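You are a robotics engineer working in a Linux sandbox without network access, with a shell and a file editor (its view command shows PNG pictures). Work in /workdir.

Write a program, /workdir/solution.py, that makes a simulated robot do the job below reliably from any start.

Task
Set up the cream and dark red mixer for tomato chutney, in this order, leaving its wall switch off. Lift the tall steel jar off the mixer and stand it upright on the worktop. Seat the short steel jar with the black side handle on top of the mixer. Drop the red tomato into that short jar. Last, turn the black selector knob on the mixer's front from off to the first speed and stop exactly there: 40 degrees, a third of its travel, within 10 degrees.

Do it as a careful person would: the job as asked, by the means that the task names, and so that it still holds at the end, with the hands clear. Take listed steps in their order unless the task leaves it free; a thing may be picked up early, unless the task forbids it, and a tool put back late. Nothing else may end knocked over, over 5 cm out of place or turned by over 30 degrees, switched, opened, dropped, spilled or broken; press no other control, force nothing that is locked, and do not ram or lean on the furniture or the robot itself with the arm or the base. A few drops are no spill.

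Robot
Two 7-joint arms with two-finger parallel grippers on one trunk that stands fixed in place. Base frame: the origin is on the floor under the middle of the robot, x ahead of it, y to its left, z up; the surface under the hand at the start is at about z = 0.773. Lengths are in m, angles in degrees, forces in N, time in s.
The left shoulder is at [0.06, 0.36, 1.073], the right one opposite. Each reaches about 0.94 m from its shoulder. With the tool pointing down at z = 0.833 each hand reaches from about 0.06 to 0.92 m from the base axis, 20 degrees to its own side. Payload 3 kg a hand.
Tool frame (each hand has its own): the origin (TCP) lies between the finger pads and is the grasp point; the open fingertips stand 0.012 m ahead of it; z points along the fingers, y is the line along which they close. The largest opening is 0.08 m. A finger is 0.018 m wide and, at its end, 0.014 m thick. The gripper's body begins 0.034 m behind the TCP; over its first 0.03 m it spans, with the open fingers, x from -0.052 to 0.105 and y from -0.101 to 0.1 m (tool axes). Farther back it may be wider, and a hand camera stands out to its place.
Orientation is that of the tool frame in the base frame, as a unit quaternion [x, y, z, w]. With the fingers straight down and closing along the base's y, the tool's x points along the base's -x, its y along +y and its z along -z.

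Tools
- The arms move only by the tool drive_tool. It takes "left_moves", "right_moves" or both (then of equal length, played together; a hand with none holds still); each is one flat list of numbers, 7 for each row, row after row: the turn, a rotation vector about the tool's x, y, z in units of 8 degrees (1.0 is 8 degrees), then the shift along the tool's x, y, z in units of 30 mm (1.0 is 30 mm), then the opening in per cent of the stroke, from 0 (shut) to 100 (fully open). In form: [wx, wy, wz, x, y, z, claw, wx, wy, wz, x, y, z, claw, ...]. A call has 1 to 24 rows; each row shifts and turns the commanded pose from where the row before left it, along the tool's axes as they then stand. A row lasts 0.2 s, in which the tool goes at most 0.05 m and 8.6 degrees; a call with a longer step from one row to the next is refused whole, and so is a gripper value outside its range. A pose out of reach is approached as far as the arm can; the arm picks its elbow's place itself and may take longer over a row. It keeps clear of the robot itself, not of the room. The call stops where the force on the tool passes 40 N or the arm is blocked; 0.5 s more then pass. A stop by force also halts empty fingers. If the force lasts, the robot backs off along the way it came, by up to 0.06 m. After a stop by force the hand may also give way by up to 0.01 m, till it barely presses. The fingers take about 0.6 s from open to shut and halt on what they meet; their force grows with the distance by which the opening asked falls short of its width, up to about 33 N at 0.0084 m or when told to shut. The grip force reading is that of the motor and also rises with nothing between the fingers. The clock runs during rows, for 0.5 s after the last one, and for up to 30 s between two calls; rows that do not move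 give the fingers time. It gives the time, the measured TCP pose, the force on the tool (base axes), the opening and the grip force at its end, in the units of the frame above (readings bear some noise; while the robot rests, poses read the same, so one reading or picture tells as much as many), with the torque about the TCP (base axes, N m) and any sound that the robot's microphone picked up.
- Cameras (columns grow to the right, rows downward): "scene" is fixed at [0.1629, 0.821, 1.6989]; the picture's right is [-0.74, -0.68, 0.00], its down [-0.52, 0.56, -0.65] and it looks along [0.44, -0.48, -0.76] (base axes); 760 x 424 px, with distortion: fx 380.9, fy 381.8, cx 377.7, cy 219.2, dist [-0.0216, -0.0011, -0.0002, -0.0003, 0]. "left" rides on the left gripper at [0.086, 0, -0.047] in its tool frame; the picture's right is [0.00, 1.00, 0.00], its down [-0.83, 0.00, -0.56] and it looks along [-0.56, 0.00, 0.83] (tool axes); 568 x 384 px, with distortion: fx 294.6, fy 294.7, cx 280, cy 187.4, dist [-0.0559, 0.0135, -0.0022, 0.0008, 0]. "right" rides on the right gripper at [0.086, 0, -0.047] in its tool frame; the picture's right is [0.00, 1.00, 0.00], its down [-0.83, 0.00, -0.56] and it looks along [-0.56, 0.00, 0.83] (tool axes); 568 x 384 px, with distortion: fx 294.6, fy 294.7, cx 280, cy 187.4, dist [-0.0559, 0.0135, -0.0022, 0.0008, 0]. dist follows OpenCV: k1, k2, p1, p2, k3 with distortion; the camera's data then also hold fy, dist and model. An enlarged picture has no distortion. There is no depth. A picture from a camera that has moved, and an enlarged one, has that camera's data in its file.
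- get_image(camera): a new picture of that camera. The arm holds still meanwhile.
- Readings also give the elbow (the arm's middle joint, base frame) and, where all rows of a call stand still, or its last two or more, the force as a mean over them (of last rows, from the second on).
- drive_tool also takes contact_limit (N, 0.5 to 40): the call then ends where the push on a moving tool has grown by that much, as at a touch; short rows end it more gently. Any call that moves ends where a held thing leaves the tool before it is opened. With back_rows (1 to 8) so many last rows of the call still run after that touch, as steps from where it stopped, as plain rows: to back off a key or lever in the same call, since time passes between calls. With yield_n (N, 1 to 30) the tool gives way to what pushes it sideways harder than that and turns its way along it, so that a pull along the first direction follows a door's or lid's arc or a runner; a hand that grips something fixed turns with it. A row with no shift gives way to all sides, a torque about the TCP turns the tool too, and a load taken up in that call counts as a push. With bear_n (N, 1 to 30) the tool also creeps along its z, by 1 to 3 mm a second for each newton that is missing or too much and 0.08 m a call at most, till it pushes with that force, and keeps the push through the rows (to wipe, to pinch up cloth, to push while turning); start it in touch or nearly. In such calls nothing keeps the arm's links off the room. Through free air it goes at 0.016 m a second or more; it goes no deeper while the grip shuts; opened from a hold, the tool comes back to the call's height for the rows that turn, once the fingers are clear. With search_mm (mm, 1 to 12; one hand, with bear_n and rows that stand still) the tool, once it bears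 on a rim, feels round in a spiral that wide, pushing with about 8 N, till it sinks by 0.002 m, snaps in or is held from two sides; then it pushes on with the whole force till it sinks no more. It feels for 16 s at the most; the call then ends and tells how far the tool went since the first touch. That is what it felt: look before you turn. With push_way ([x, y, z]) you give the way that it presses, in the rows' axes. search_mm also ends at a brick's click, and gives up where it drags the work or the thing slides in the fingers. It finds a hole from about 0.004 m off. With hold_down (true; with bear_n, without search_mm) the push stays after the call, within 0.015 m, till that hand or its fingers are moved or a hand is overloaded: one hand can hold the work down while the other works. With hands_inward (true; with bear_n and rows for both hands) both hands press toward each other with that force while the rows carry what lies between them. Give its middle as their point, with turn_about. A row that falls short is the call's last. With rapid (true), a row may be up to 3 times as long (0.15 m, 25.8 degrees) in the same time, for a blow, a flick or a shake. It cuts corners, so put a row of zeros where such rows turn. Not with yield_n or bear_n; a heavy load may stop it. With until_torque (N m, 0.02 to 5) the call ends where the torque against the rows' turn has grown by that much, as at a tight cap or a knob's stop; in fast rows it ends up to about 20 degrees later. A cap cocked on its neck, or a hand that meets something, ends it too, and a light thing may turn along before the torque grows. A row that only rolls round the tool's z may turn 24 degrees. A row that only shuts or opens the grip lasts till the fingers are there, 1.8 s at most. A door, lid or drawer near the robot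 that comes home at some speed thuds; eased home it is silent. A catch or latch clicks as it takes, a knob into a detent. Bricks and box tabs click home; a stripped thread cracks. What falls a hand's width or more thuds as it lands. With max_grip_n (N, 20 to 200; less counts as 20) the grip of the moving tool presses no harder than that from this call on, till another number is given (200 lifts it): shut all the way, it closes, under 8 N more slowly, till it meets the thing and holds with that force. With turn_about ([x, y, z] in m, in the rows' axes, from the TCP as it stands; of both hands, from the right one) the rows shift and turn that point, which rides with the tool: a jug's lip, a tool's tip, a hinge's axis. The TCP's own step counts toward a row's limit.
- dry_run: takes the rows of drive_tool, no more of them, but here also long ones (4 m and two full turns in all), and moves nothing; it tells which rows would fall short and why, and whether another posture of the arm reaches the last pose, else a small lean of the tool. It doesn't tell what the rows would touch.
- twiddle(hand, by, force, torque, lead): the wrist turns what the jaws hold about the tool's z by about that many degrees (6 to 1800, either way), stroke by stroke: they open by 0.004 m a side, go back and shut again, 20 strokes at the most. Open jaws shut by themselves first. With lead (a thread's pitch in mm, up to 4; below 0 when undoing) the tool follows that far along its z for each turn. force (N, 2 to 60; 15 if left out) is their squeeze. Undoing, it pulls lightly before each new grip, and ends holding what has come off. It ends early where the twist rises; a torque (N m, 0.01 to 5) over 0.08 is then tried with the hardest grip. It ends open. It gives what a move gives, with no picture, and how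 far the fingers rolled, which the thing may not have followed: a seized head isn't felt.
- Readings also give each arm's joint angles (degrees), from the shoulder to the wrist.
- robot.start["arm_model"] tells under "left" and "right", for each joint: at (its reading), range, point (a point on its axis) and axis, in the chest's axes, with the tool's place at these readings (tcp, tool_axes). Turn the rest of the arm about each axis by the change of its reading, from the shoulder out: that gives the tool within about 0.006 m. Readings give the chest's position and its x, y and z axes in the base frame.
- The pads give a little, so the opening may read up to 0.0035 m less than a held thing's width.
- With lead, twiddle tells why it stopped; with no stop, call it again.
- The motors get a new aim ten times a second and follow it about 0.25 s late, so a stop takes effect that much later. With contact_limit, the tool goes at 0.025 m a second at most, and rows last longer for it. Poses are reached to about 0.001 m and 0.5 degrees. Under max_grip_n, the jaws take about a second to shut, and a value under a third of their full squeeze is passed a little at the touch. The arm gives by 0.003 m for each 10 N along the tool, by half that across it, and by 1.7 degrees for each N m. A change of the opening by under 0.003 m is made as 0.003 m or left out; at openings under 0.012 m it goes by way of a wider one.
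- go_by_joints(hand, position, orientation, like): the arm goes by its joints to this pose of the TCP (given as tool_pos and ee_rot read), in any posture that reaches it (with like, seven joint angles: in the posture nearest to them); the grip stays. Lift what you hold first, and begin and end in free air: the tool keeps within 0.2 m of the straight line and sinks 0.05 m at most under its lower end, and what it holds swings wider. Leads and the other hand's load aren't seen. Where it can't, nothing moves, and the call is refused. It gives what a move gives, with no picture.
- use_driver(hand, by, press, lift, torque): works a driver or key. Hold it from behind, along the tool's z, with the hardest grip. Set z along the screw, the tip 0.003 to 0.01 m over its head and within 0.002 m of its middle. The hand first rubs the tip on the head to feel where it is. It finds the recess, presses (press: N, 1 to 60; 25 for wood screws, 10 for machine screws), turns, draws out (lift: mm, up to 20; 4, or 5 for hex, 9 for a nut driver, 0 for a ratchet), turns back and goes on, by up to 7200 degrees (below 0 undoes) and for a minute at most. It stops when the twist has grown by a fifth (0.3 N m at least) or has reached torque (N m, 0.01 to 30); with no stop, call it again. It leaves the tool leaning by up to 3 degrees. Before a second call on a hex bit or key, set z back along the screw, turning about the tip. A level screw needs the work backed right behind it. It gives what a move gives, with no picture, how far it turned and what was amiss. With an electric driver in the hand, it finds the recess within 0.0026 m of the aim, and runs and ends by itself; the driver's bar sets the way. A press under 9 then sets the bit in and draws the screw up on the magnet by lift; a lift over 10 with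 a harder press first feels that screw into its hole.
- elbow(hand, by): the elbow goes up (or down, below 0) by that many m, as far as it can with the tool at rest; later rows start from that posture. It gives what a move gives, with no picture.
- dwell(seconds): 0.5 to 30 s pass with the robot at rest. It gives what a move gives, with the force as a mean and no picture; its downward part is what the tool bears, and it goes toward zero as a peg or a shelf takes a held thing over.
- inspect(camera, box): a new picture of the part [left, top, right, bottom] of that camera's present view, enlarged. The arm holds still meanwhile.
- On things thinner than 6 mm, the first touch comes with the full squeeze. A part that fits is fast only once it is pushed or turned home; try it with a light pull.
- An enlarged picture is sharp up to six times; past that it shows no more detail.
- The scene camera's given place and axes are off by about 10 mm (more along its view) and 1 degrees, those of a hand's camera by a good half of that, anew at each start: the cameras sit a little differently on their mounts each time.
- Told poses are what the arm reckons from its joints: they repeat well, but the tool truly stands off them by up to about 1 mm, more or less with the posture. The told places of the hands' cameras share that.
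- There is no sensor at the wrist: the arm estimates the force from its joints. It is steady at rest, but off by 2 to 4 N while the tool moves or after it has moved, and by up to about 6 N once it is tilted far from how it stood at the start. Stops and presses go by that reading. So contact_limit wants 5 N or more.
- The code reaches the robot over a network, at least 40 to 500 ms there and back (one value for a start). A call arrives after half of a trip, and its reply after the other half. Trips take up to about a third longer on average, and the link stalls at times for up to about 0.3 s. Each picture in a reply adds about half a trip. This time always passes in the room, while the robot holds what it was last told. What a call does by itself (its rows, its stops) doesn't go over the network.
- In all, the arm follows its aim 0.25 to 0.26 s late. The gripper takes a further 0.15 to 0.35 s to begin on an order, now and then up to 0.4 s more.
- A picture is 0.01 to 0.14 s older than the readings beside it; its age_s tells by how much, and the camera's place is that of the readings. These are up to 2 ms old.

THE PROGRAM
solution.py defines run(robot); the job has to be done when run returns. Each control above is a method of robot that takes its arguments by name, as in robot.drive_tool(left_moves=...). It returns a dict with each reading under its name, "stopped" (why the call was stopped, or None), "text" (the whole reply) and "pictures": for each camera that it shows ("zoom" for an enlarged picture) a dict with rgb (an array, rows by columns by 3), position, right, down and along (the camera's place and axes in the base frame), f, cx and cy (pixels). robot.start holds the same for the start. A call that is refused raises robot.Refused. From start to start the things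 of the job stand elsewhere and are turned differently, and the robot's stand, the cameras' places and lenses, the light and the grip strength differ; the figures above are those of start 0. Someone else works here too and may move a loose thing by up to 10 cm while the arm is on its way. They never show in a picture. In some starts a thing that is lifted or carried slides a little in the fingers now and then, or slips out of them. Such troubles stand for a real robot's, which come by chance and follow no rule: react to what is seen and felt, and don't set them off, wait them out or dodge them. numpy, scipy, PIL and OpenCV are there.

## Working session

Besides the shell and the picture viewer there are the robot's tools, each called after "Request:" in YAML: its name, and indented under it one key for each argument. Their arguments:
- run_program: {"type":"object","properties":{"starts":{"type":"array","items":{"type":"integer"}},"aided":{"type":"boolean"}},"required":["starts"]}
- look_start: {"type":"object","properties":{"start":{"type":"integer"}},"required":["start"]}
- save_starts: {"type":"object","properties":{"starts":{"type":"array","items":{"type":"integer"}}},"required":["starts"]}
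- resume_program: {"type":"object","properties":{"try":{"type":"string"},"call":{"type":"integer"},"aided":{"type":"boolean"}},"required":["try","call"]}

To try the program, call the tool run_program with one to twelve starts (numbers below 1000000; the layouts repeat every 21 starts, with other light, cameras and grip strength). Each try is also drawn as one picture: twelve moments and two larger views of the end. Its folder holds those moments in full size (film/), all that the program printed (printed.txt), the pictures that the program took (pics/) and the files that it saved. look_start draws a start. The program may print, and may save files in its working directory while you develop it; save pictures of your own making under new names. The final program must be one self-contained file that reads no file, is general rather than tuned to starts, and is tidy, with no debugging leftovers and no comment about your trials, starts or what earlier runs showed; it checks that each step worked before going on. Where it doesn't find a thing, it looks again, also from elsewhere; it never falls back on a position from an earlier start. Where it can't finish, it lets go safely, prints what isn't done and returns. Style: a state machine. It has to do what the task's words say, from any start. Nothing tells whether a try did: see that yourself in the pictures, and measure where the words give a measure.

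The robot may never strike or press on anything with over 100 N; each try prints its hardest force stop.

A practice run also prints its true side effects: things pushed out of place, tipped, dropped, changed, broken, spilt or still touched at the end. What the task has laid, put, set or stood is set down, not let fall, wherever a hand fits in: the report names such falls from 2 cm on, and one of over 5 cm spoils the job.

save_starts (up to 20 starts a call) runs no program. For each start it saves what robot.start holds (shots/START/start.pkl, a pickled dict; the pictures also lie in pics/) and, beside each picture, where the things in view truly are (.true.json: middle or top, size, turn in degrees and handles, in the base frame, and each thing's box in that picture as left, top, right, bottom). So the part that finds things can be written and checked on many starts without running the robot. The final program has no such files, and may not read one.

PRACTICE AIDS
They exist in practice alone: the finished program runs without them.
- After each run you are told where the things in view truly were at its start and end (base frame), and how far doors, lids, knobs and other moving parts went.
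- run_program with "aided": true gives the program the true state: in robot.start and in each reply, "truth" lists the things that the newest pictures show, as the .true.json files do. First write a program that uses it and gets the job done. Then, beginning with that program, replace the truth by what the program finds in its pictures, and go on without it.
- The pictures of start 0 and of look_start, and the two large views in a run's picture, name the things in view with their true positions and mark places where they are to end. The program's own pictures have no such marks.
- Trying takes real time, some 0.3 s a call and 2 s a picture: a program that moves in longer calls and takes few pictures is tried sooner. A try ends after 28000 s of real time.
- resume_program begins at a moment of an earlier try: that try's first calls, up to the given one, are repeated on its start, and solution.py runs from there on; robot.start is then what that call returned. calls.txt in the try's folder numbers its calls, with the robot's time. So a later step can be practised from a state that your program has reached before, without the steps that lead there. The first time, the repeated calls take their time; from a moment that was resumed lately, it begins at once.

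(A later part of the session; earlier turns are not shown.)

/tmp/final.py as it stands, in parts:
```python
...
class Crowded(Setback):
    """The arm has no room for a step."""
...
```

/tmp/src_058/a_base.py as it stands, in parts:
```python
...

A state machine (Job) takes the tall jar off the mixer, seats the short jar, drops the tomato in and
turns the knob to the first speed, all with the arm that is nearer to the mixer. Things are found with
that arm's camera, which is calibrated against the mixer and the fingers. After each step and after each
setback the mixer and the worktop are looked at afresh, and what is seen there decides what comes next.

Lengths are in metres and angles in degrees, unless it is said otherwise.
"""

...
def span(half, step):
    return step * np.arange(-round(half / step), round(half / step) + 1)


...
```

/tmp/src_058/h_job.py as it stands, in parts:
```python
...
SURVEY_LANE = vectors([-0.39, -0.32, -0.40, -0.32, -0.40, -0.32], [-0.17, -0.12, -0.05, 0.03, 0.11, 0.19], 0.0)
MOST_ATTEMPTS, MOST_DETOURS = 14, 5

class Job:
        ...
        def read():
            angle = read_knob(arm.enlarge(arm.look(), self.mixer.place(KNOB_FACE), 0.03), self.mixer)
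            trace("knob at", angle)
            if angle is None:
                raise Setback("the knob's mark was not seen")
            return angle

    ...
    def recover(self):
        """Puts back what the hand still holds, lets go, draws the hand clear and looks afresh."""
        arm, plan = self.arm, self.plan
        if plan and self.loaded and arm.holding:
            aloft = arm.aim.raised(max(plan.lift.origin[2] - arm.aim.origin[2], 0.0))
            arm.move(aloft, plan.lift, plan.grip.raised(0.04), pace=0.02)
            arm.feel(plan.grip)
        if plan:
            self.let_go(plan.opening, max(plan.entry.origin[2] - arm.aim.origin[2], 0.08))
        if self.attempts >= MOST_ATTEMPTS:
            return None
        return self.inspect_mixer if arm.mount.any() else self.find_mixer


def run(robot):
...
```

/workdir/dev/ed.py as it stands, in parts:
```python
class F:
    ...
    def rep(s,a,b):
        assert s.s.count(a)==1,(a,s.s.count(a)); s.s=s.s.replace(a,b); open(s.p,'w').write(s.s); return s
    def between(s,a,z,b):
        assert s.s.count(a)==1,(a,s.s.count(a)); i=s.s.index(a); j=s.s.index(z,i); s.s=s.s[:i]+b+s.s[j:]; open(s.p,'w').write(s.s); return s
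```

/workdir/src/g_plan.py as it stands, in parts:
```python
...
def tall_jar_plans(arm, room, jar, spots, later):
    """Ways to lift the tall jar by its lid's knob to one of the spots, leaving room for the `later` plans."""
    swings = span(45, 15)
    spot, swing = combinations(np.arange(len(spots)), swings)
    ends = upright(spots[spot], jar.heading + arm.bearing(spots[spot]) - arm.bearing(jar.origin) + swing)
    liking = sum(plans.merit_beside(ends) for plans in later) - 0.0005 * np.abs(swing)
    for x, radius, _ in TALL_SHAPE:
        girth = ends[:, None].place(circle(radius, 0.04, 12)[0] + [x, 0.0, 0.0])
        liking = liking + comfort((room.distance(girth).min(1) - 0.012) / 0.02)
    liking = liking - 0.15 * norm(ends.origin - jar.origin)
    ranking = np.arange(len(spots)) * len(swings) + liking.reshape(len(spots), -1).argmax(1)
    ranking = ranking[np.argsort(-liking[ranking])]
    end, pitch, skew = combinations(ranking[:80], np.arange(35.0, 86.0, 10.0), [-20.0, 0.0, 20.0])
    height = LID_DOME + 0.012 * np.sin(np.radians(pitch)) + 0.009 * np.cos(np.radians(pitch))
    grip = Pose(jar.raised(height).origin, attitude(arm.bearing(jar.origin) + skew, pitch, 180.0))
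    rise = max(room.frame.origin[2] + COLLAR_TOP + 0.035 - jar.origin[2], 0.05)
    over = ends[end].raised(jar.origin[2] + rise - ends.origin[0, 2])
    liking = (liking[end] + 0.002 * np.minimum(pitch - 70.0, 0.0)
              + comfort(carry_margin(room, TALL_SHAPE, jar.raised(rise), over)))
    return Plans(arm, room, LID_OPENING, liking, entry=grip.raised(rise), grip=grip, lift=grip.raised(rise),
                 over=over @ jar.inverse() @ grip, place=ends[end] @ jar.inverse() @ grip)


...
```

```bash
cd /workdir; cat > /tmp/e2.py <<'E'
from ed import F
F('a_base.py').between('A state machine (Job)','\nLengths are','''A state machine (Job) takes the tall jar off the mixer, seats the short jar, drops the tomato in and
turns the knob to the first speed. One arm works at a time, and things are found with that arm's camera,
which is calibrated against the mixer and the fingers. After each step and after each setback the mixer
and the worktop are looked at afresh, and what is seen there decides what comes next.
''')
F('g_plan.py').rep('''    swings = span(45, 15)
''','''    if not len(spots):
        raise Crowded("no free spot was found on the worktop")
    swings = span(45, 15)
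''')
F('h_job.py').rep('''        return self.inspect_mixer if arm.mount.any() else self.find_mixer

''','''        if not arm.mount.any():
            return self.find_mixer
        return self.inspect_mixer if self.attempts % ATTEMPTS_PER_CALIBRATION else self.calibrate

''').rep('MOST_ATTEMPTS, MOST_DETOURS = 14, 5','MOST_ATTEMPTS, MOST_DETOURS, ATTEMPTS_PER_CALIBRATION = 14, 5, 5')
E
cd dev; PYTHONPATH=.:$PYTHONPATH python /tmp/e2.py; cd ..; python dev/final.py /workdir/solution.py; python -c "
import ast,sys
s=open('solution.py').read(); t=ast.parse(s)
names=[n.id for n in ast.walk(t) if isinstance(n,ast.Name)]+[n.attr for n in ast.walk(t) if isinstance(n,ast.Attribute)]
defs=[n.name for n in ast.walk(t) if isinstance(n,(ast.FunctionDef,ast.ClassDef))]
print('unused defs',[d for d in defs if d not in names and not d.startswith('__')])
st=[n.id for n in ast.walk(t) if isinstance(n,ast.Name) and isinstance(n.ctx,ast.Store)]
ld={n.id for n in ast.walk(t) if isinstance(n,ast.Name) and isinstance(n.ctx,ast.Load)}
print('unused vars',set(st)-ld)
import solution; print(len(s.splitlines()))"; grep -n "trace(\|open(\|print(\|truth" solution.py | cut -c1-140; grep -n "^ *#" solution.py | grep -v -- "-----"; md5sum solution.py; cp solution.py /tmp/final_v1.py
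```

```text
unused defs []
unused vars {'_'}
1432
268:    def trace(self, pose, edges):
324:        pixels, across = view.trace(pose, edges)
383:        pixels, across = view.trace(mixer.shifted(shifts[:, None]), mixer_borders(view, mixer))
447:        pixels, across = view.trace(trials[:, None], edges)
530:        pixels, across = view.trace(jars[:, None], (points[shown], tangents[shown]))
549:    pixels, across = view.trace(jars[:, None], (points[near], tangents[near]))
557:    pixels, across = view.trace(jars[:, None], edge)
1114:                print("Setback in %s: %s" % (state.__name__, setback))
1121:                print("Not done: " + step)
347:# Its pose has the origin at its foot and the x axis from its front to its back.
456:# A jar's pose has the origin at its foot and the x axis towards its handle.
714:# Things of known shape as upright cylinders: x in the thing's own axes, radius, height.
722:# Boxes in the mixer's axes that the arms keep out of, since the survey may miss what is thin, dark or overhead.
787:# Balls that cover the hand in the tool's axes: x, y, z, radius, the clearance wanted, the way that the jaws move it.
1056:    # Over the seat the jar waits a little aside, so that its black foot shows against the mixer.
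1123:    # -- what the states share
1210:    # -- states that look
1273:    # -- states that decide
1294:    # -- states that act
0e3b89262513541b23cfbf67f35fc375  solution.py
```

Request:
run_program:
  starts: [420,421,422,423,424,425,426,427,428,429,430]

```text
start 420: the program ran to its end; ended at 350 s after 155 calls; force stops 0; side effects: none; picture: runs/063_start420/film.png
truly, at the start (base frame, m): tall mixer jar middle [0.861, -0.07, 1.018], turned 7.0 degrees; main worktop top [0.545, 0.699, 0.773], turned 7.0 degrees; small mixer jar middle [0.641, -0.106, 0.826], turned 91.0 degrees; ripe tomato middle [0.448, 0.106, 0.791], turned -83.0 degrees; mixer speed knob middle [0.726, -0.086, 0.841], turned to 0.0 degrees (shut 0.0, open 120.0); kadhi ladle middle [0.908, 0.379, 1.248], turned -83.0 degrees; pressure cooker lid middle [0.622, -0.447, 1.069], turned 157.0 degrees; puri press lid middle [0.6, 0.375, 0.897], turned to 110.0 degrees (shut 0.0, open 110.0); brass pestle middle [0.692, 0.212, 0.861], turned 7.0 degrees; flour sieve middle [0.893, 0.495, 1.303], turned -83.0 degrees; tall mixer jar lid middle [0.837, -0.073, 1.125], turned 7.0 degrees; coconut scraper crank middle [0.878, 0.314, 0.913], turned to -0.4 degrees (shut 0.0, open 360.0); pressure cooker middle [0.633, -0.451, 0.97], turned 157.0 degrees; brass mortar middle [0.58, 0.229, 0.816], turned 7.0 degrees; peeled chikoo middle [0.688, 0.349, 0.796], turned 4.0 degrees; peppercorn cup middle [0.767, 0.1, 0.811], turned 12.0 degrees
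truly, at the end (base frame, m): tall mixer jar middle [0.357, 0.202, 0.858], turned 34.0 degrees; main worktop top [0.545, 0.699, 0.773], turned 7.0 degrees; small mixer jar middle [0.818, -0.057, 0.986], turned 137.0 degrees; mixer speed knob middle [0.726, -0.086, 0.841], turned to 40.8 degrees (shut 0.0, open 120.0); mixer grinder middle [0.837, -0.073, 0.864], turned -83.0 degrees; peppercorn cup middle [0.767, 0.1, 0.811], turned 12.0 degrees; mixer grinder plug middle [1.01, -0.193, 0.948], turned -83.0 degrees; pressure cooker lid middle [0.622, -0.447, 1.069], turned 157.0 degrees; brass pestle middle [0.692, 0.212, 0.861], turned 7.0 degrees; mixer wall switch middle [1.013, -0.273, 0.952], turned to -11.0 degrees (shut -11.0, open 11.0); pressure cooker middle [0.633, -0.451, 0.97], turned 157.0 degrees; mixer grinder cord middle [0.986, -0.152, 0.809]; brass mortar middle [0.58, 0.229, 0.816], turned 7.0 degrees
truly, parts that move: mixer speed knob turns from 0 (shut) to 120 (open) degrees: 0 at the start, 0 to 41.2 on the way, 40.8 at the end; puri press lid turns from 0 (shut) to 110 (open) degrees: 110 at the start, 110 to 110 on the way, 110 at the end; coconut scraper crank turns from 0 (shut) to 360 (open) degrees: -0.4 at the start, -0.4 to -0.4 on the way, -0.4 at the end; mixer wall switch turns from -11 (shut) to 11 (open) degrees: -11 at the start, -11 to -11 on the way, -11 at the end; mixer coupler turns from 0 (shut) to 360 (open) degrees: -0 at the start, -0 to -0 on the way, -0 at the end; top ladle drawer slides from 0 (shut) to 430 (open) mm: 31.4 at the start, 31.4 to 31.4 on the way, 31.4 at the end; large burner knob turns from 0 (shut) to 160 (open) degrees: 0 at the start, 0 to 0 on the way, 0 at the end

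start 421: the program ran to its end; ended at 328 s after 155 calls; force stops 0; side effects: none; picture: runs/063_start421/film.png
truly, at the start (base frame, m): tall mixer jar middle [0.841, -0.076, 1.015], turned -3.0 degrees; main worktop top [0.662, 0.735, 0.77], turned -3.0 degrees; small mixer jar middle [0.481, 0.034, 0.822], turned 24.0 degrees; ripe tomato middle [0.407, -0.1, 0.788], turned 14.0 degrees; mixer speed knob middle [0.705, -0.069, 0.837], turned to 0.0 degrees (shut 0.0, open 120.0); tall mixer jar lid middle [0.817, -0.075, 1.121], turned -3.0 degrees; pressure cooker lid middle [0.541, -0.406, 1.065], turned 147.0 degrees; puri press lid middle [0.661, 0.407, 0.893], turned to 110.0 degrees (shut 0.0, open 110.0); kadhi ladle middle [0.965, 0.357, 1.244], turned -93.0 degrees; pressure cooker middle [0.551, -0.413, 0.967], turned 147.0 degrees; brass pestle middle [0.724, 0.231, 0.857], turned -3.0 degrees; brass mortar middle [0.616, 0.267, 0.812], turned -3.0 degrees; flour sieve middle [0.97, 0.474, 1.299], turned -93.0 degrees; coconut scraper crank middle [0.924, 0.299, 0.909], turned to -0.4 degrees (shut 0.0, open 360.0); mixer grinder plug middle [0.967, -0.224, 0.944], turned -93.0 degrees; mixer grinder middle [0.817, -0.075, 0.86], turned -93.0 degrees
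truly, at the end (base frame, m): tall mixer jar middle [0.412, 0.282, 0.855], turned 38.0 degrees; main worktop top [0.662, 0.735, 0.77], turned -3.0 degrees; small mixer jar middle [0.834, -0.053, 0.982], turned 52.0 degrees; mixer speed knob middle [0.705, -0.069, 0.837], turned to 39.9 degrees (shut 0.0, open 120.0); mixer grinder middle [0.817, -0.075, 0.86], turned -93.0 degrees; peppercorn cup middle [0.778, 0.108, 0.807], turned 2.0 degrees; mixer grinder plug middle [0.967, -0.224, 0.944], turned -93.0 degrees; pressure cooker lid middle [0.541, -0.406, 1.065], turned 147.0 degrees; brass pestle middle [0.724, 0.231, 0.857], turned -3.0 degrees; mixer wall switch middle [0.956, -0.303, 0.949], turned to -11.0 degrees (shut -11.0, open 11.0); pressure cooker middle [0.551, -0.413, 0.967], turned 147.0 degrees; mixer grinder cord middle [0.951, -0.179, 0.805]; brass mortar middle [0.616, 0.267, 0.812], turned -3.0 degrees
truly, parts that move: mixer speed knob turns from 0 (shut) to 120 (open) degrees: 0 at the start, 0 to 39.9 on the way, 39.9 at the end; puri press lid turns from 0 (shut) to 110 (open) degrees: 110 at the start, 110 to 110 on the way, 110 at the end; coconut scraper crank turns from 0 (shut) to 360 (open) degrees: -0.4 at the start, -0.4 to -0.4 on the way, -0.4 at the end; mixer wall switch turns from -11 (shut) to 11 (open) degrees: -11 at the start, -11 to -11 on the way, -11 at the end; mixer coupler turns from 0 (shut) to 360 (open) degrees: 0 at the start, 0 to 0 on the way, 0 at the end; top ladle drawer slides from 0 (shut) to 430 (open) mm: 0 at the start, 0 to 0 on the way, 0 at the end; middle ladle drawer slides from 0 (shut) to 430 (open) mm: 48 at the start, 48 to 48 on the way, 48 at the end; large burner knob turns from 0 (shut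) to 160 (open) degrees: 0 at the start, 0 to 0 on the way, 0 at the end

start 422: the program ran to its end; ended at 332 s after 156 calls; force stops 0; side effects: none; picture: runs/063_start422/film.png
truly, at the start (base frame, m): tall mixer jar middle [0.797, -0.192, 1.029], turned -4.0 degrees; main worktop top [0.635, 0.623, 0.784], turned -4.0 degrees; small mixer jar middle [0.416, 0.118, 0.837], turned -129.0 degrees; ripe tomato middle [0.482, -0.121, 0.802], turned -58.0 degrees; mixer speed knob middle [0.661, -0.181, 0.852], turned to 0.0 degrees (shut 0.0, open 120.0); tall mixer jar lid middle [0.772, -0.19, 1.136], turned -4.0 degrees; puri press lid middle [0.627, 0.296, 0.908], turned to 110.0 degrees (shut 0.0, open 110.0); kadhi ladle middle [0.929, 0.239, 1.259], turned -94.0 degrees; flour sieve middle [0.937, 0.356, 1.314], turned -94.0 degrees; brass pestle middle [0.686, 0.118, 0.872], turned -4.0 degrees; brass mortar middle [0.579, 0.156, 0.827], turned -4.0 degrees; pressure cooker lid middle [0.489, -0.515, 1.08], turned 146.0 degrees; peeled chikoo middle [0.708, 0.253, 0.807], turned -7.0 degrees; bhaji masher middle [0.945, 0.473, 1.267], turned -94.0 degrees; puri press lever middle [0.653, 0.597, 0.96], turned to 120.0 degrees (shut 0.0, open 120.0); mixer grinder middle [0.772, -0.19, 0.875], turned -94.0 degrees
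truly, at the end (base frame, m): tall mixer jar middle [0.359, -0.026, 0.869], turned 31.0 degrees; main worktop top [0.635, 0.623, 0.784], turned -4.0 degrees; small mixer jar middle [0.757, -0.206, 0.997], turned -129.0 degrees; ripe tomato middle [0.757, -0.171, 0.999], turned 177.0 degrees; mixer speed knob middle [0.661, -0.182, 0.852], turned to 40.7 degrees (shut 0.0, open 120.0); mixer grinder middle [0.772, -0.19, 0.875], turned -94.0 degrees; peppercorn cup middle [0.737, -0.006, 0.822], turned 1.0 degrees; mixer grinder plug middle [0.919, -0.342, 0.959], turned -94.0 degrees; pressure cooker lid middle [0.489, -0.515, 1.08], turned 146.0 degrees; brass pestle middle [0.686, 0.118, 0.872], turned -4.0 degrees; mixer wall switch middle [0.907, -0.421, 0.963], turned to -11.0 degrees (shut -11.0, open 11.0); pressure cooker middle [0.499, -0.522, 0.981], turned 146.0 degrees; mixer grinder cord middle [0.904, -0.297, 0.82]; brass mortar middle [0.579, 0.156, 0.827], turned -4.0 degrees
truly, parts that move: mixer speed knob turns from 0 (shut) to 120 (open) degrees: 0 at the start, 0 to 40.7 on the way, 40.7 at the end; puri press lid turns from 0 (shut) to 110 (open) degrees: 110 at the start, 110 to 110 on the way, 110 at the end; puri press lever turns from 0 (shut) to 120 (open) degrees: 120 at the start, 120 to 120 on the way, 120 at the end; mixer wall switch turns from -11 (shut) to 11 (open) degrees: -11 at the start, -11 to -11 on the way, -11 at the end; coconut scraper crank turns from 0 (shut) to 360 (open) degrees: -0.4 at the start, -0.4 to -0.4 on the way, -0.4 at the end; top ladle drawer slides from 0 (shut) to 430 (open) mm: 0 at the start, 0 to 0 on the way, 0 at the end; mixer coupler turns from 0 (shut) to 360 (open) degrees: 0 at the start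, 0 to 0 on the way, 0 at the end; middle ladle drawer slides from 0 (shut) to 430 (open) mm: 0 at the start, 0 to 0 on the way, 0 at the end

start 423: the program ran to its end; ended at 433 s after 188 calls; force stops 0; side effects: ripe tomato broken; picture: runs/063_start423/film.png
truly, at the start (base frame, m): tall mixer jar middle [0.859, -0.198, 1.024], turned -2.0 degrees; main worktop top [0.656, 0.607, 0.779], turned -2.0 degrees; small mixer jar middle [0.478, -0.027, 0.832], turned 152.0 degrees; mixer jar seat top [0.835, -0.198, 0.939], turned -2.0 degrees; ripe tomato middle [0.369, -0.272, 0.797], turned 106.0 degrees; mixer speed knob middle [0.723, -0.195, 0.847], turned to 0.0 degrees (shut 0.0, open 120.0); tall mixer jar lid middle [0.835, -0.198, 1.131], turned -2.0 degrees; puri press lid middle [0.665, 0.28, 0.903], turned to 110.0 degrees (shut 0.0, open 110.0); pressure cooker lid middle [0.569, -0.537, 1.075], turned 148.0 degrees; brass mortar middle [0.624, 0.138, 0.822], turned -2.0 degrees; brass pestle middle [0.733, 0.105, 0.867], turned -2.0 degrees; pressure cooker middle [0.579, -0.543, 0.976], turned 148.0 degrees; small mixer jar lid middle [0.448, 0.313, 0.8], turned -2.0 degrees
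truly, at the end (base frame, m): tall mixer jar middle [0.438, 0.146, 0.864], turned 41.0 degrees; main worktop top [0.656, 0.607, 0.779], turned -2.0 degrees; small mixer jar middle [0.814, -0.188, 0.992], turned 153.0 degrees; mixer jar seat top [0.835, -0.198, 0.939], turned -2.0 degrees; mixer speed knob middle [0.723, -0.195, 0.847], turned to 39.8 degrees (shut 0.0, open 120.0); mixer grinder middle [0.835, -0.198, 0.87], turned -92.0 degrees; peppercorn cup middle [0.79, -0.016, 0.817], turned 4.0 degrees; mixer grinder plug middle [0.989, -0.342, 0.954], turned -92.0 degrees; pressure cooker lid middle [0.569, -0.537, 1.075], turned 148.0 degrees; brass pestle middle [0.733, 0.105, 0.867], turned -2.0 degrees; pressure cooker middle [0.579, -0.543, 0.976], turned 148.0 degrees; mixer wall switch middle [0.981, -0.422, 0.959], turned to -11.0 degrees (shut -11.0, open 11.0); mixer grinder cord middle [0.971, -0.298, 0.815]; tall mixer jar lid middle [0.42, 0.13, 0.971], turned 41.0 degrees; brass mortar middle [0.624, 0.138, 0.822], turned -2.0 degrees
truly, parts that move: mixer speed knob turns from 0 (shut) to 120 (open) degrees: 0 at the start, 0 to 39.8 on the way, 39.8 at the end; puri press lid turns from 0 (shut) to 110 (open) degrees: 110 at the start, 110 to 110 on the way, 110 at the end; mixer wall switch turns from -11 (shut) to 11 (open) degrees: -11 at the start, -11 to -11 on the way, -11 at the end; coconut scraper crank turns from 0 (shut) to 360 (open) degrees: -0.4 at the start, -0.4 to -0.4 on the way, -0.4 at the end; mixer coupler turns from 0 (shut) to 360 (open) degrees: -0 at the start, -0 to -0 on the way, -0 at the end; middle ladle drawer slides from 0 (shut) to 430 (open) mm: 71.8 at the start, 71.8 to 71.8 on the way, 71.8 at the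 end; top ladle drawer slides from 0 (shut) to 430 (open) mm: 0 at the start, 0 to 0 on the way, 0 at the end
Setback in take_tomato: a move was stopped

start 424: the program ran to its end; ended at 366 s after 156 calls; force stops 0; side effects: none; picture: runs/063_start424/film.png
truly, at the start (base frame, m): tall mixer jar middle [0.91, -0.352, 1.018], turned 0.0 degrees; main worktop top [0.683, 0.447, 0.773], turned 0.0 degrees; small mixer jar middle [0.472, -0.108, 0.826], turned 104.0 degrees; mixer jar seat top [0.885, -0.353, 0.933], turned 0.0 degrees; ripe tomato middle [0.464, -0.418, 0.791], turned -169.0 degrees; mixer speed knob middle [0.774, -0.353, 0.841], turned to 0.0 degrees (shut 0.0, open 120.0); puri press lid middle [0.701, 0.12, 0.897], turned to 110.0 degrees (shut 0.0, open 110.0); pressure cooker lid middle [0.63, -0.7, 1.069], turned 150.0 degrees; pressure cooker middle [0.64, -0.706, 0.97], turned 150.0 degrees; tall mixer jar lid middle [0.885, -0.353, 1.125], turned 0.0 degrees; small mixer jar lid middle [0.484, 0.146, 0.794], turned 0.0 degrees; puri press lever middle [0.703, 0.422, 0.95], turned to 120.0 degrees (shut 0.0, open 120.0); brass mortar middle [0.664, -0.023, 0.816], turned 0.0 degrees
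truly, at the end (base frame, m): tall mixer jar middle [0.646, -0.17, 0.858], turned 3.0 degrees; main worktop top [0.683, 0.447, 0.773], turned 0.0 degrees; small mixer jar middle [0.874, -0.334, 0.986], turned 126.0 degrees; mixer jar seat top [0.885, -0.353, 0.933], turned 0.0 degrees; ripe tomato middle [0.903, -0.343, 0.986], turned -168.0 degrees; mixer speed knob middle [0.774, -0.353, 0.841], turned to 40.3 degrees (shut 0.0, open 120.0); tall mixer jar lid middle [0.621, -0.172, 0.965], turned 3.0 degrees; mixer grinder middle [0.885, -0.353, 0.864], turned -90.0 degrees; mixer grinder plug middle [1.044, -0.492, 0.948], turned -90.0 degrees; peppercorn cup middle [0.836, -0.173, 0.811], turned 6.0 degrees; pressure cooker lid middle [0.63, -0.7, 1.069], turned 150.0 degrees; mixer wall switch middle [1.038, -0.572, 0.953], turned to -11.0 degrees (shut -11.0, open 11.0); pressure cooker middle [0.64, -0.706, 0.97], turned 150.0 degrees; mixer grinder cord middle [1.025, -0.448, 0.809]; brass pestle middle [0.774, -0.053, 0.861], turned 0.0 degrees
truly, parts that move: mixer speed knob turns from 0 (shut) to 120 (open) degrees: 0 at the start, 0 to 40.3 on the way, 40.3 at the end; puri press lid turns from 0 (shut) to 110 (open) degrees: 110 at the start, 110 to 110 on the way, 110 at the end; puri press lever turns from 0 (shut) to 120 (open) degrees: 120 at the start, 120 to 120 on the way, 120 at the end; mixer wall switch turns from -11 (shut) to 11 (open) degrees: -11 at the start, -11 to -11 on the way, -11 at the end; coconut scraper crank turns from 0 (shut) to 360 (open) degrees: -0.4 at the start, -0.4 to -0.4 on the way, -0.4 at the end; mixer coupler turns from 0 (shut) to 360 (open) degrees: 0 at the start, 0 to 0 on the way, 0 at the end; top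 ladle drawer slides from 0 (shut) to 430 (open) mm: 51 at the start, 51 to 51 on the way, 51 at the end

start 425: the program ran to its end; ended at 336 s after 156 calls; force stops 0; side effects: none; picture: runs/063_start425/film.png
truly, at the start (base frame, m): tall mixer jar middle [0.846, -0.383, 1.014], turned -5.0 degrees; main worktop top [0.686, 0.433, 0.769], turned -5.0 degrees; small mixer jar middle [0.55, -0.26, 0.822], turned 53.0 degrees; mixer jar seat top [0.822, -0.381, 0.929], turned -5.0 degrees; ripe tomato middle [0.368, -0.182, 0.787], turned 158.0 degrees; mixer speed knob middle [0.711, -0.372, 0.837], turned to 0.0 degrees (shut 0.0, open 120.0); pressure cooker lid middle [0.539, -0.706, 1.064], turned 145.0 degrees; puri press lid middle [0.677, 0.105, 0.893], turned to 110.0 degrees (shut 0.0, open 110.0); tall mixer jar lid middle [0.822, -0.381, 1.12], turned -5.0 degrees; kadhi ladle middle [0.979, 0.048, 1.244], turned -95.0 degrees; flour sieve middle [0.988, 0.165, 1.299], turned -95.0 degrees; pressure cooker middle [0.549, -0.713, 0.966], turned 145.0 degrees
truly, at the end (base frame, m): tall mixer jar middle [0.454, -0.012, 0.854], turned 67.0 degrees; main worktop top [0.686, 0.433, 0.769], turned -5.0 degrees; small mixer jar middle [0.82, -0.355, 0.982], turned 96.0 degrees; mixer jar seat top [0.822, -0.381, 0.929], turned -5.0 degrees; ripe tomato middle [0.842, -0.379, 0.981], turned -135.0 degrees; mixer speed knob middle [0.711, -0.372, 0.837], turned to 39.8 degrees (shut 0.0, open 120.0); mixer grinder middle [0.822, -0.381, 0.86], turned -95.0 degrees; mixer grinder plug middle [0.969, -0.533, 0.944], turned -95.0 degrees; peppercorn cup middle [0.787, -0.197, 0.807], turned 1.0 degrees; mixer wall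 switch middle [0.956, -0.612, 0.948], turned to -11.0 degrees (shut -11.0, open 11.0); mixer grinder cord middle [0.953, -0.488, 0.805]; brass pestle middle [0.736, -0.073, 0.856], turned -5.0 degrees; tall mixer jar lid middle [0.444, -0.034, 0.96], turned 67.0 degrees
truly, parts that move: mixer speed knob turns from 0 (shut) to 120 (open) degrees: 0 at the start, 0 to 39.8 on the way, 39.8 at the end; puri press lid turns from 0 (shut) to 110 (open) degrees: 110 at the start, 110 to 110 on the way, 110 at the end; mixer wall switch turns from -11 (shut) to 11 (open) degrees: -11 at the start, -11 to -11 on the way, -11 at the end; coconut scraper crank turns from 0 (shut) to 360 (open) degrees: -0.4 at the start, -0.4 to -0.4 on the way, -0.4 at the end; mixer coupler turns from 0 (shut) to 360 (open) degrees: 0 at the start, 0 to 0 on the way, 0 at the end; top ladle drawer slides from 0 (shut) to 430 (open) mm: 0 at the start, 0 to 0 on the way, 0 at the end; middle ladle drawer slides from 0 (shut) to 430 (open) mm: 73.1 at the start, 73.1 to 73.1 on the way, 73.1 at the end

start 426: the program ran to its end; ended at 303 s after 155 calls; force stops 0; side effects: none; picture: runs/063_start426/film.png
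truly, at the start (base frame, m): tall mixer jar middle [0.86, -0.05, 1.026], turned 4.0 degrees; main worktop top [0.577, 0.732, 0.781], turned 4.0 degrees; small mixer jar middle [0.55, -0.13, 0.833], turned 154.0 degrees; mixer jar seat top [0.836, -0.051, 0.941], turned 4.0 degrees; ripe tomato middle [0.342, 0.166, 0.799], turned 113.0 degrees; mixer speed knob middle [0.725, -0.06, 0.849], turned to 0.0 degrees (shut 0.0, open 120.0); puri press lid middle [0.619, 0.406, 0.904], turned to 110.0 degrees (shut 0.0, open 110.0); pressure cooker lid middle [0.606, -0.416, 1.076], turned 154.0 degrees; tall mixer jar lid middle [0.836, -0.051, 1.132], turned 4.0 degrees; pressure cooker middle [0.616, -0.421, 0.978], turned 154.0 degrees; brass pestle middle [0.704, 0.24, 0.868], turned 4.0 degrees; brass mortar middle [0.592, 0.261, 0.824], turned 4.0 degrees; kadhi ladle middle [0.926, 0.397, 1.255], turned -86.0 degrees; peeled chikoo middle [0.705, 0.376, 0.804], turned 1.0 degrees; flour sieve middle [0.916, 0.513, 1.311], turned -86.0 degrees; coconut scraper crank middle [0.894, 0.333, 0.92], turned to -0.4 degrees (shut 0.0, open 360.0)
truly, at the end (base frame, m): tall mixer jar middle [0.524, 0.11, 0.866], turned 14.0 degrees; main worktop top [0.577, 0.732, 0.781], turned 4.0 degrees; small mixer jar middle [0.813, -0.056, 0.993], turned -172.0 degrees; mixer jar seat top [0.836, -0.051, 0.941], turned 4.0 degrees; mixer speed knob middle [0.725, -0.06, 0.849], turned to 40.0 degrees (shut 0.0, open 120.0); mixer grinder middle [0.836, -0.051, 0.872], turned -86.0 degrees; tall mixer jar lid middle [0.5, 0.104, 0.972], turned 14.0 degrees; peppercorn cup middle [0.774, 0.125, 0.818], turned 10.0 degrees; mixer grinder plug middle [1.004, -0.179, 0.956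], turned -86.0 degrees; pressure cooker lid middle [0.606, -0.416, 1.076], turned 154.0 degrees; brass pestle middle [0.704, 0.24, 0.868], turned 4.0 degrees; pressure cooker middle [0.616, -0.421, 0.978], turned 154.0 degrees; mixer wall switch middle [1.004, -0.26, 0.96], turned to -11.0 degrees (shut -11.0, open 11.0); mixer grinder cord middle [0.982, -0.137, 0.817]; brass mortar middle [0.592, 0.261, 0.824], turned 4.0 degrees
truly, parts that move: mixer speed knob turns from 0 (shut) to 120 (open) degrees: 0 at the start, 0 to 40 on the way, 40 at the end; puri press lid turns from 0 (shut) to 110 (open) degrees: 110 at the start, 110 to 110 on the way, 110 at the end; coconut scraper crank turns from 0 (shut) to 360 (open) degrees: -0.4 at the start, -0.4 to -0.4 on the way, -0.4 at the end; mixer wall switch turns from -11 (shut) to 11 (open) degrees: -11 at the start, -11 to -11 on the way, -11 at the end; top ladle drawer slides from 0 (shut) to 430 (open) mm: 0 at the start, 0 to 0 on the way, 0 at the end; mixer coupler turns from 0 (shut) to 360 (open) degrees: 0 at the start, 0 to 0 on the way, 0 at the end; large burner knob turns from 0 (shut) to 160 (open) degrees: 0 at the start, 0 to 0 on the way, 0 at the end

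start 427: the program ran to its end; ended at 384 s after 183 calls; force stops 0; side effects: none; picture: runs/063_start427/film.png
truly, at the start (base frame, m): tall mixer jar middle [0.928, -0.368, 1.018], turned -5.0 degrees; main worktop top [0.772, 0.448, 0.773], turned -5.0 degrees; small mixer jar middle [0.52, -0.356, 0.825], turned -159.0 degrees; mixer jar seat top [0.903, -0.366, 0.933], turned -5.0 degrees; ripe tomato middle [0.478, -0.119, 0.791], turned -144.0 degrees; mixer speed knob middle [0.792, -0.357, 0.841], turned to 0.0 degrees (shut 0.0, open 120.0); pressure cooker lid middle [0.618, -0.69, 1.068], turned 145.0 degrees; pressure cooker middle [0.628, -0.697, 0.97], turned 145.0 degrees; puri press lid middle [0.761, 0.12, 0.896], turned to 110.0 degrees (shut 0.0, open 110.0)
truly, at the end (base frame, m): tall mixer jar middle [0.643, -0.165, 0.858], turned -15.0 degrees; main worktop top [0.772, 0.448, 0.773], turned -5.0 degrees; small mixer jar middle [0.88, -0.366, 0.985], turned 173.0 degrees; mixer jar seat top [0.903, -0.366, 0.933], turned -5.0 degrees; ripe tomato middle [0.911, -0.349, 0.987], turned 168.0 degrees; mixer speed knob middle [0.792, -0.357, 0.841], turned to 40.5 degrees (shut 0.0, open 120.0); mixer grinder middle [0.903, -0.366, 0.864], turned -95.0 degrees; tall mixer jar lid middle [0.619, -0.158, 0.964], turned -15.0 degrees; mixer grinder plug middle [1.049, -0.519, 0.948], turned -95.0 degrees; pressure cooker lid middle [0.618, -0.69, 1.068], turned 145.0 degrees; peppercorn cup middle [0.87, -0.183, 0.81], turned 1.0 degrees; pressure cooker middle [0.628, -0.697, 0.97], turned 145.0 degrees; mixer wall switch middle [1.036, -0.599, 0.952], turned to -11.0 degrees (shut -11.0, open 11.0); brass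 pestle middle [0.819, -0.058, 0.86], turned -5.0 degrees; mixer grinder cord middle [1.034, -0.474, 0.809]
truly, parts that move: mixer speed knob turns from 0 (shut) to 120 (open) degrees: 0 at the start, 0 to 40.5 on the way, 40.5 at the end; puri press lid turns from 0 (shut) to 110 (open) degrees: 110 at the start, 110 to 110 on the way, 110 at the end; mixer wall switch turns from -11 (shut) to 11 (open) degrees: -11 at the start, -11 to -11 on the way, -11 at the end; coconut scraper crank turns from 0 (shut) to 360 (open) degrees: -0.4 at the start, -0.4 to -0.4 on the way, -0.4 at the end; top ladle drawer slides from 0 (shut) to 430 (open) mm: 67.2 at the start, 67.2 to 67.2 on the way, 67.2 at the end; mixer coupler turns from 0 (shut) to 360 (open) degrees: 0 at the start, 0 to 0 on the way, 0 at the end
Setback in take_short_jar: the short jar is no longer where it was

start 428: the program ran to its end; ended at 533 s after 323 calls; force stops 0; side effects: none; picture: runs/063_start428/film.png
truly, at the start (base frame, m): tall mixer jar middle [0.816, -0.235, 1.016], turned -3.0 degrees; main worktop top [0.64, 0.577, 0.771], turned -3.0 degrees; small mixer jar middle [0.395, -0.007, 0.823], turned -157.0 degrees; ripe tomato middle [0.27, -0.257, 0.789], turned -155.0 degrees; mixer speed knob middle [0.68, -0.227, 0.839], turned to 0.0 degrees (shut 0.0, open 120.0); tall mixer jar lid middle [0.792, -0.234, 1.122], turned -3.0 degrees; pressure cooker lid middle [0.515, -0.564, 1.066], turned 147.0 degrees; kadhi ladle middle [0.941, 0.198, 1.245], turned -93.0 degrees; pressure cooker middle [0.525, -0.571, 0.968], turned 147.0 degrees; puri press lid middle [0.638, 0.249, 0.895], turned to 110.0 degrees (shut 0.0, open 110.0);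 flour sieve middle [0.947, 0.315, 1.301], turned -93.0 degrees; brass pestle middle [0.7, 0.072, 0.858], turned -3.0 degrees
truly, at the end (base frame, m): tall mixer jar middle [0.582, -0.053, 0.856], turned 18.0 degrees; main worktop top [0.64, 0.577, 0.771], turned -3.0 degrees; small mixer jar middle [0.413, 0.163, 0.81], turned 125.0 degrees; mixer jar seat top [0.792, -0.234, 0.931], turned -3.0 degrees; ripe tomato middle [0.27, -0.257, 0.789], turned -155.0 degrees; mixer speed knob middle [0.68, -0.227, 0.839], turned to 0.0 degrees (shut 0.0, open 120.0); tall mixer jar lid middle [0.559, -0.061, 0.962], turned 18.0 degrees
truly, parts that move: mixer speed knob turns from 0 (shut) to 120 (open) degrees: 0 at the start, 0 to 0 on the way, 0 at the end; puri press lid turns from 0 (shut) to 110 (open) degrees: 110 at the start, 110 to 110 on the way, 110 at the end; mixer wall switch turns from -11 (shut) to 11 (open) degrees: -11 at the start, -11 to -11 on the way, -11 at the end; coconut scraper crank turns from 0 (shut) to 360 (open) degrees: -0.4 at the start, -0.4 to -0.4 on the way, -0.4 at the end; top ladle drawer slides from 0 (shut) to 430 (open) mm: 0 at the start, 0 to 0 on the way, 0 at the end; mixer coupler turns from 0 (shut) to 360 (open) degrees: 0 at the start, 0 to 0 on the way, 0 at the end
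Setback in take_tall_jar: a move was stopped
Setback in take_short_jar: the short jar is no longer where it was
Setback in take_short_jar: a move was stopped
Setback in choose_step: nothing was found to seat the short jar on the mixer
Setback in choose_step: nothing was found to seat the short jar on the mixer
Setback in choose_step: nothing was found to seat the short jar on the mixer
Setback in choose_step: nothing was found to seat the short jar on the mixer
Setback in choose_step: nothing was found to seat the short jar on the mixer
Setback in choose_step: nothing was found to seat the short jar on the mixer
Setback in choose_step: nothing was found to seat the short jar on the mixer
Setback in choose_step: nothing was found to seat the short jar on the mixer
Setback in choose_step: nothing was found to seat the short jar on the mixer
Setback in choose_step: nothing was found to seat the short jar on the mixer
Setback in choose_step: nothing was found to seat the short jar on the mixer
Not done: seat the short jar on the mixer
Not done: drop the tomato into the short jar
Not done: turn the knob to the first speed

start 429: the program ran to its end; ended at 318 s after 156 calls; force stops 0; side effects: none; picture: runs/063_start429/film.png
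truly, at the start (base frame, m): tall mixer jar middle [0.86, 0.08, 1.029], turned 5.0 degrees; main worktop top [0.563, 0.856, 0.783], turned 5.0 degrees; small mixer jar middle [0.581, 0.22, 0.836], turned 135.0 degrees; mixer jar seat top [0.836, 0.078, 0.943], turned 5.0 degrees; ripe tomato middle [0.398, 0.306, 0.801], turned 40.0 degrees; mixer speed knob middle [0.725, 0.067, 0.851], turned to 0.0 degrees (shut 0.0, open 120.0); puri press lid middle [0.61, 0.532, 0.907], turned to 110.0 degrees (shut 0.0, open 110.0); pressure cooker lid middle [0.612, -0.291, 1.079], turned 155.0 degrees; tall mixer jar lid middle [0.836, 0.078, 1.135], turned 5.0 degrees; pressure cooker middle [0.623, -0.296, 0.981], turned 155.0 degrees; brass mortar middle [0.586, 0.386, 0.826], turned 5.0 degrees; small mixer jar lid middle [0.392, 0.539, 0.804], turned 5.0 degrees; brass pestle middle [0.699, 0.366, 0.871], turned 5.0 degrees; kadhi ladle middle [0.918, 0.527, 1.258], turned -85.0 degrees; peeled chikoo middle [0.697, 0.503, 0.807], turned 2.0 degrees; puri press lever middle [0.586, 0.833, 0.96], turned to 120.0 degrees (shut 0.0, open 120.0)
truly, at the end (base frame, m): tall mixer jar middle [0.431, -0.101, 0.869], turned 3.0 degrees; main worktop top [0.563, 0.856, 0.783], turned 5.0 degrees; small mixer jar middle [0.844, 0.101, 0.996], turned 71.0 degrees; ripe tomato middle [0.814, 0.079, 1.0], turned 140.0 degrees; mixer speed knob middle [0.725, 0.067, 0.851], turned to 39.9 degrees (shut 0.0, open 120.0); mixer grinder middle [0.836, 0.078, 0.874], turned -85.0 degrees; tall mixer jar lid middle [0.407, -0.103, 0.975], turned 3.0 degrees; mixer grinder plug middle [1.006, -0.047, 0.958], turned -85.0 degrees; pressure cooker lid middle [0.612, -0.291, 1.079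], turned 155.0 degrees; peppercorn cup middle [0.77, 0.252, 0.821], turned 11.0 degrees; pressure cooker middle [0.623, -0.296, 0.981], turned 155.0 degrees; mixer wall switch middle [1.007, -0.128, 0.963], turned to -11.0 degrees (shut -11.0, open 11.0); mixer grinder cord middle [0.983, -0.005, 0.819]; brass pestle middle [0.699, 0.366, 0.871], turned 5.0 degrees
truly, parts that move: mixer speed knob turns from 0 (shut) to 120 (open) degrees: 0 at the start, 0 to 39.9 on the way, 39.9 at the end; puri press lid turns from 0 (shut) to 110 (open) degrees: 110 at the start, 110 to 110 on the way, 110 at the end; puri press lever turns from 0 (shut) to 120 (open) degrees: 120 at the start, 120 to 120 on the way, 120 at the end; mixer wall switch turns from -11 (shut) to 11 (open) degrees: -11 at the start, -11 to -11 on the way, -11 at the end; coconut scraper crank turns from 0 (shut) to 360 (open) degrees: -0.4 at the start, -0.4 to -0.4 on the way, -0.4 at the end; large burner knob turns from 0 (shut) to 160 (open) degrees: 0 at the start, 0 to 0 on the way, 0 at the end; mixer coupler turns from 0 (shut) to 360 (open) degrees: -0 at the start, -0 to -0 on the way, -0 at the end

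start 430: the program ran to its end; ended at 403 s after 187 calls; force stops 0; side effects: none; picture: runs/063_start430/film.png
truly, at the start (base frame, m): tall mixer jar middle [0.812, -0.318, 1.013], turned -3.0 degrees; main worktop top [0.635, 0.494, 0.768], turned -3.0 degrees; small mixer jar middle [0.358, -0.208, 0.82], turned -91.0 degrees; mixer jar seat top [0.788, -0.317, 0.928], turned -3.0 degrees; ripe tomato middle [0.492, -0.09, 0.786], turned 86.0 degrees; mixer speed knob middle [0.677, -0.31, 0.836], turned to 0.0 degrees (shut 0.0, open 120.0); puri press lid middle [0.633, 0.166, 0.892], turned to 110.0 degrees (shut 0.0, open 110.0); brass mortar middle [0.588, 0.026, 0.811], turned -3.0 degrees; brass pestle middle [0.696, -0.011, 0.855], turned -3.0 degrees; tall mixer jar lid middle [0.788, -0.317, 1.119], turned -3.0 degrees; small mixer jar lid middle [0.418, 0.206, 0.789], turned -3.0 degrees; pressure cooker lid middle [0.511, -0.648, 1.063], turned 147.0 degrees; peeled chikoo middle [0.715, 0.124, 0.791], turned -6.0 degrees
truly, at the end (base frame, m): tall mixer jar middle [0.38, 0.044, 0.853], turned 44.0 degrees; main worktop top [0.635, 0.494, 0.768], turned -3.0 degrees; small mixer jar middle [0.808, -0.329, 0.98], turned -38.0 degrees; mixer jar seat top [0.788, -0.317, 0.928], turned -3.0 degrees; ripe tomato middle [0.809, -0.305, 0.983], turned -81.0 degrees; mixer speed knob middle [0.676, -0.311, 0.836], turned to 39.9 degrees (shut 0.0, open 120.0); mixer grinder middle [0.788, -0.317, 0.859], turned -93.0 degrees; peppercorn cup middle [0.749, -0.134, 0.806], turned 2.0 degrees; mixer grinder plug middle [0.937, -0.466, 0.943], turned -93.0 degrees; pressure cooker lid middle [0.511, -0.648, 1.063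], turned 147.0 degrees; mixer wall switch middle [0.927, -0.545, 0.947], turned to -11.0 degrees (shut -11.0, open 11.0); brass pestle middle [0.696, -0.011, 0.855], turned -3.0 degrees; pressure cooker middle [0.521, -0.654, 0.965], turned 147.0 degrees; mixer grinder cord middle [0.921, -0.421, 0.804]; brass mortar middle [0.588, 0.026, 0.811], turned -3.0 degrees
truly, parts that move: mixer speed knob turns from 0 (shut) to 120 (open) degrees: 0 at the start, 0 to 39.9 on the way, 39.9 at the end; puri press lid turns from 0 (shut) to 110 (open) degrees: 110 at the start, 110 to 110 on the way, 110 at the end; mixer wall switch turns from -11 (shut) to 11 (open) degrees: -11 at the start, -11 to -11 on the way, -11 at the end; coconut scraper crank turns from 0 (shut) to 360 (open) degrees: -0.4 at the start, -0.4 to -0.4 on the way, -0.4 at the end; mixer coupler turns from 0 (shut) to 360 (open) degrees: -0 at the start, -0 to -0 on the way, -0 at the end
Setback in take_tomato: a move was stopped
```

```bash
cd /workdir; awk '{printf "%s:%s%s ", $1,$2,substr($4,1,2)}' runs/063_start423/calls.txt | cut -c1000-1900; echo; awk '{printf "%s:%s%s ", $1,$2,substr($4,1,2)}' runs/063_start428/calls.txt | cut -c900-1650; ls runs/063_start428/pics/*.png | sed 's/.*\///; s/_.*//' | tr '\n' ' ' | cut -c1-330
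```

```text
ge 97:215.3go 98:215.6ge 99:217.5go 100:217.8ge 101:219.5go 102:219.8ge 103:221.6go 104:221.9ge 105:232.5go 106:234.0dr 107:239.4dr 108:244.8dr 109:250.2dr 110:250.5ge 111:254.7dr 112:255.1ge 113:259.5dr 114:260.9dr 115:262.9dr 116:264.6dr 117:266.2dr 118:268.4dr 119:272.0dr 120:273.5dr 121:277.9go 122:278.2ge 123:280.2go 124:280.5ge 125:284.7go 126:285.0ge 127:286.7go 128:287.0ge 129:288.6go 130:288.9ge 131:290.6go 132:290.9ge 133:292.5go 134:292.9ge 135:294.6go 136:295.0ge 137:305.8go 138:307.2dr 139:312.6dr 140:318.0dr 141:323.4dr 142:323.6ge 143:327.9dr 144:328.2ge 145:332.6dr 146:334.2dr 147:336.7dr 148:338.5dr 149:342.3dr 150:345.7dr 151:349.1dr 152:354.1dr 153:355.6dr 154:357.9dr 155:359.4dr 156:360.9dr 157:365.8go 158:366.1ge 159:368.1go 160:368.4ge 161:372.6go 162:372.9ge 163:374.5go 164:374.8ge 165:376.5go 166:376.8ge 167:378.5go 168:378.8ge 169:380.4go 170:380.7ge 171:382.4go 1

:194.0dr 90:198.8dr 91:203.7dr 92:203.8ge 93:209.7dr 94:209.8ge 95:212.5dr 96:215.7dr 97:217.2dr 98:219.9go 99:220.0ge 100:222.3go 101:222.4ge 102:226.6go 103:226.8ge 104:228.1go 105:228.2ge 106:229.6go 107:229.8ge 108:231.3go 109:231.4ge 110:232.8go 111:232.9ge 112:235.2go 113:235.3ge 114:243.4go 115:245.3dr 116:250.1dr 117:255.0dr 118:259.8dr 119:259.9ge 120:265.7dr 121:265.8ge 122:270.2dr 123:271.8dr 124:273.5dr 125:275.7dr 126:277.2dr 127:279.2dr 128:281.0dr 129:282.8dr 130:285.9go 131:286.0ge 132:287.7go 133:287.9ge 134:291.9go 135:292.0ge 136:293.4go 137:293.5ge 138:295.0go 139:295.1ge 140:297.4go 141:297.5ge 142:298.9go 143:299.0ge 144:300.7go 145:300.8ge 146:306.2go 147:306.3ge 148:308.7go 149:308.8ge 150:313.1go 151:313.2ge 152:315.
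000 000 000 001 002 006 007 009 010 013 014 016 018 021 023 025 027 030 032 047 049 051 054 056 058 060 063 087 090 092 094 096 099 101 103 111 114 119 122 124 126 128 130 132 135 142 145 156 158 160 162 164 167 169 171 173 175 177 180 182 184 186 188 191 192 194 195 197 198 200 202 204 206 208 211 213 215 217 219 221 223 225 22
```

View /workdir/runs/063_start428/film.png

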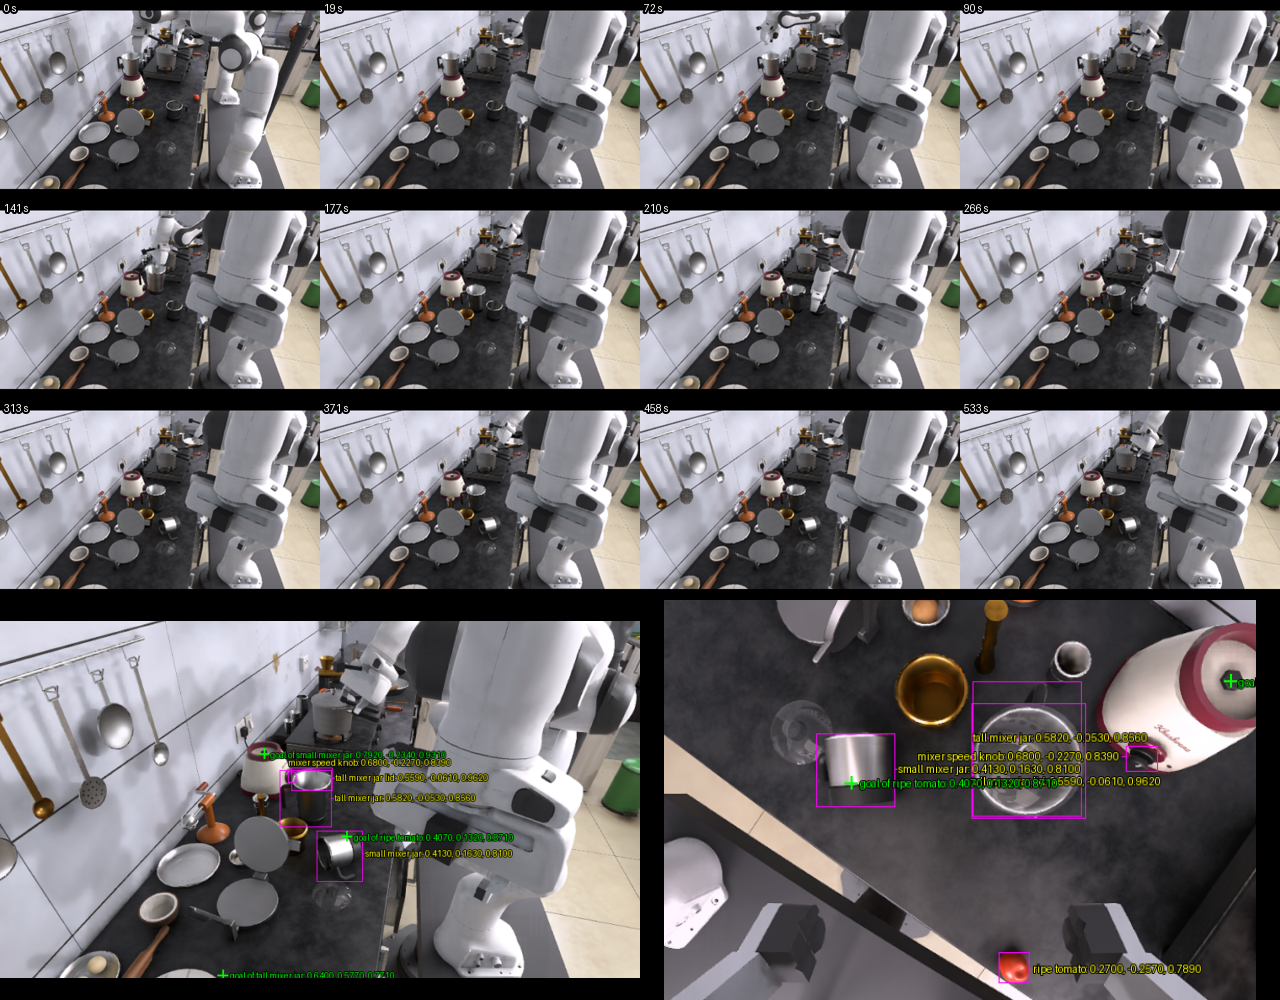

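```bash
cd /workdir; cat > solution.py <<'E'
def run(robot):
    s=robot.start
    print([(k,s[k]) for k in s if k.startswith('right_') and k[6:9] in ('too','wid','gri','for','ee_')], s['stopped'])
E
```

```text
(no output)
```

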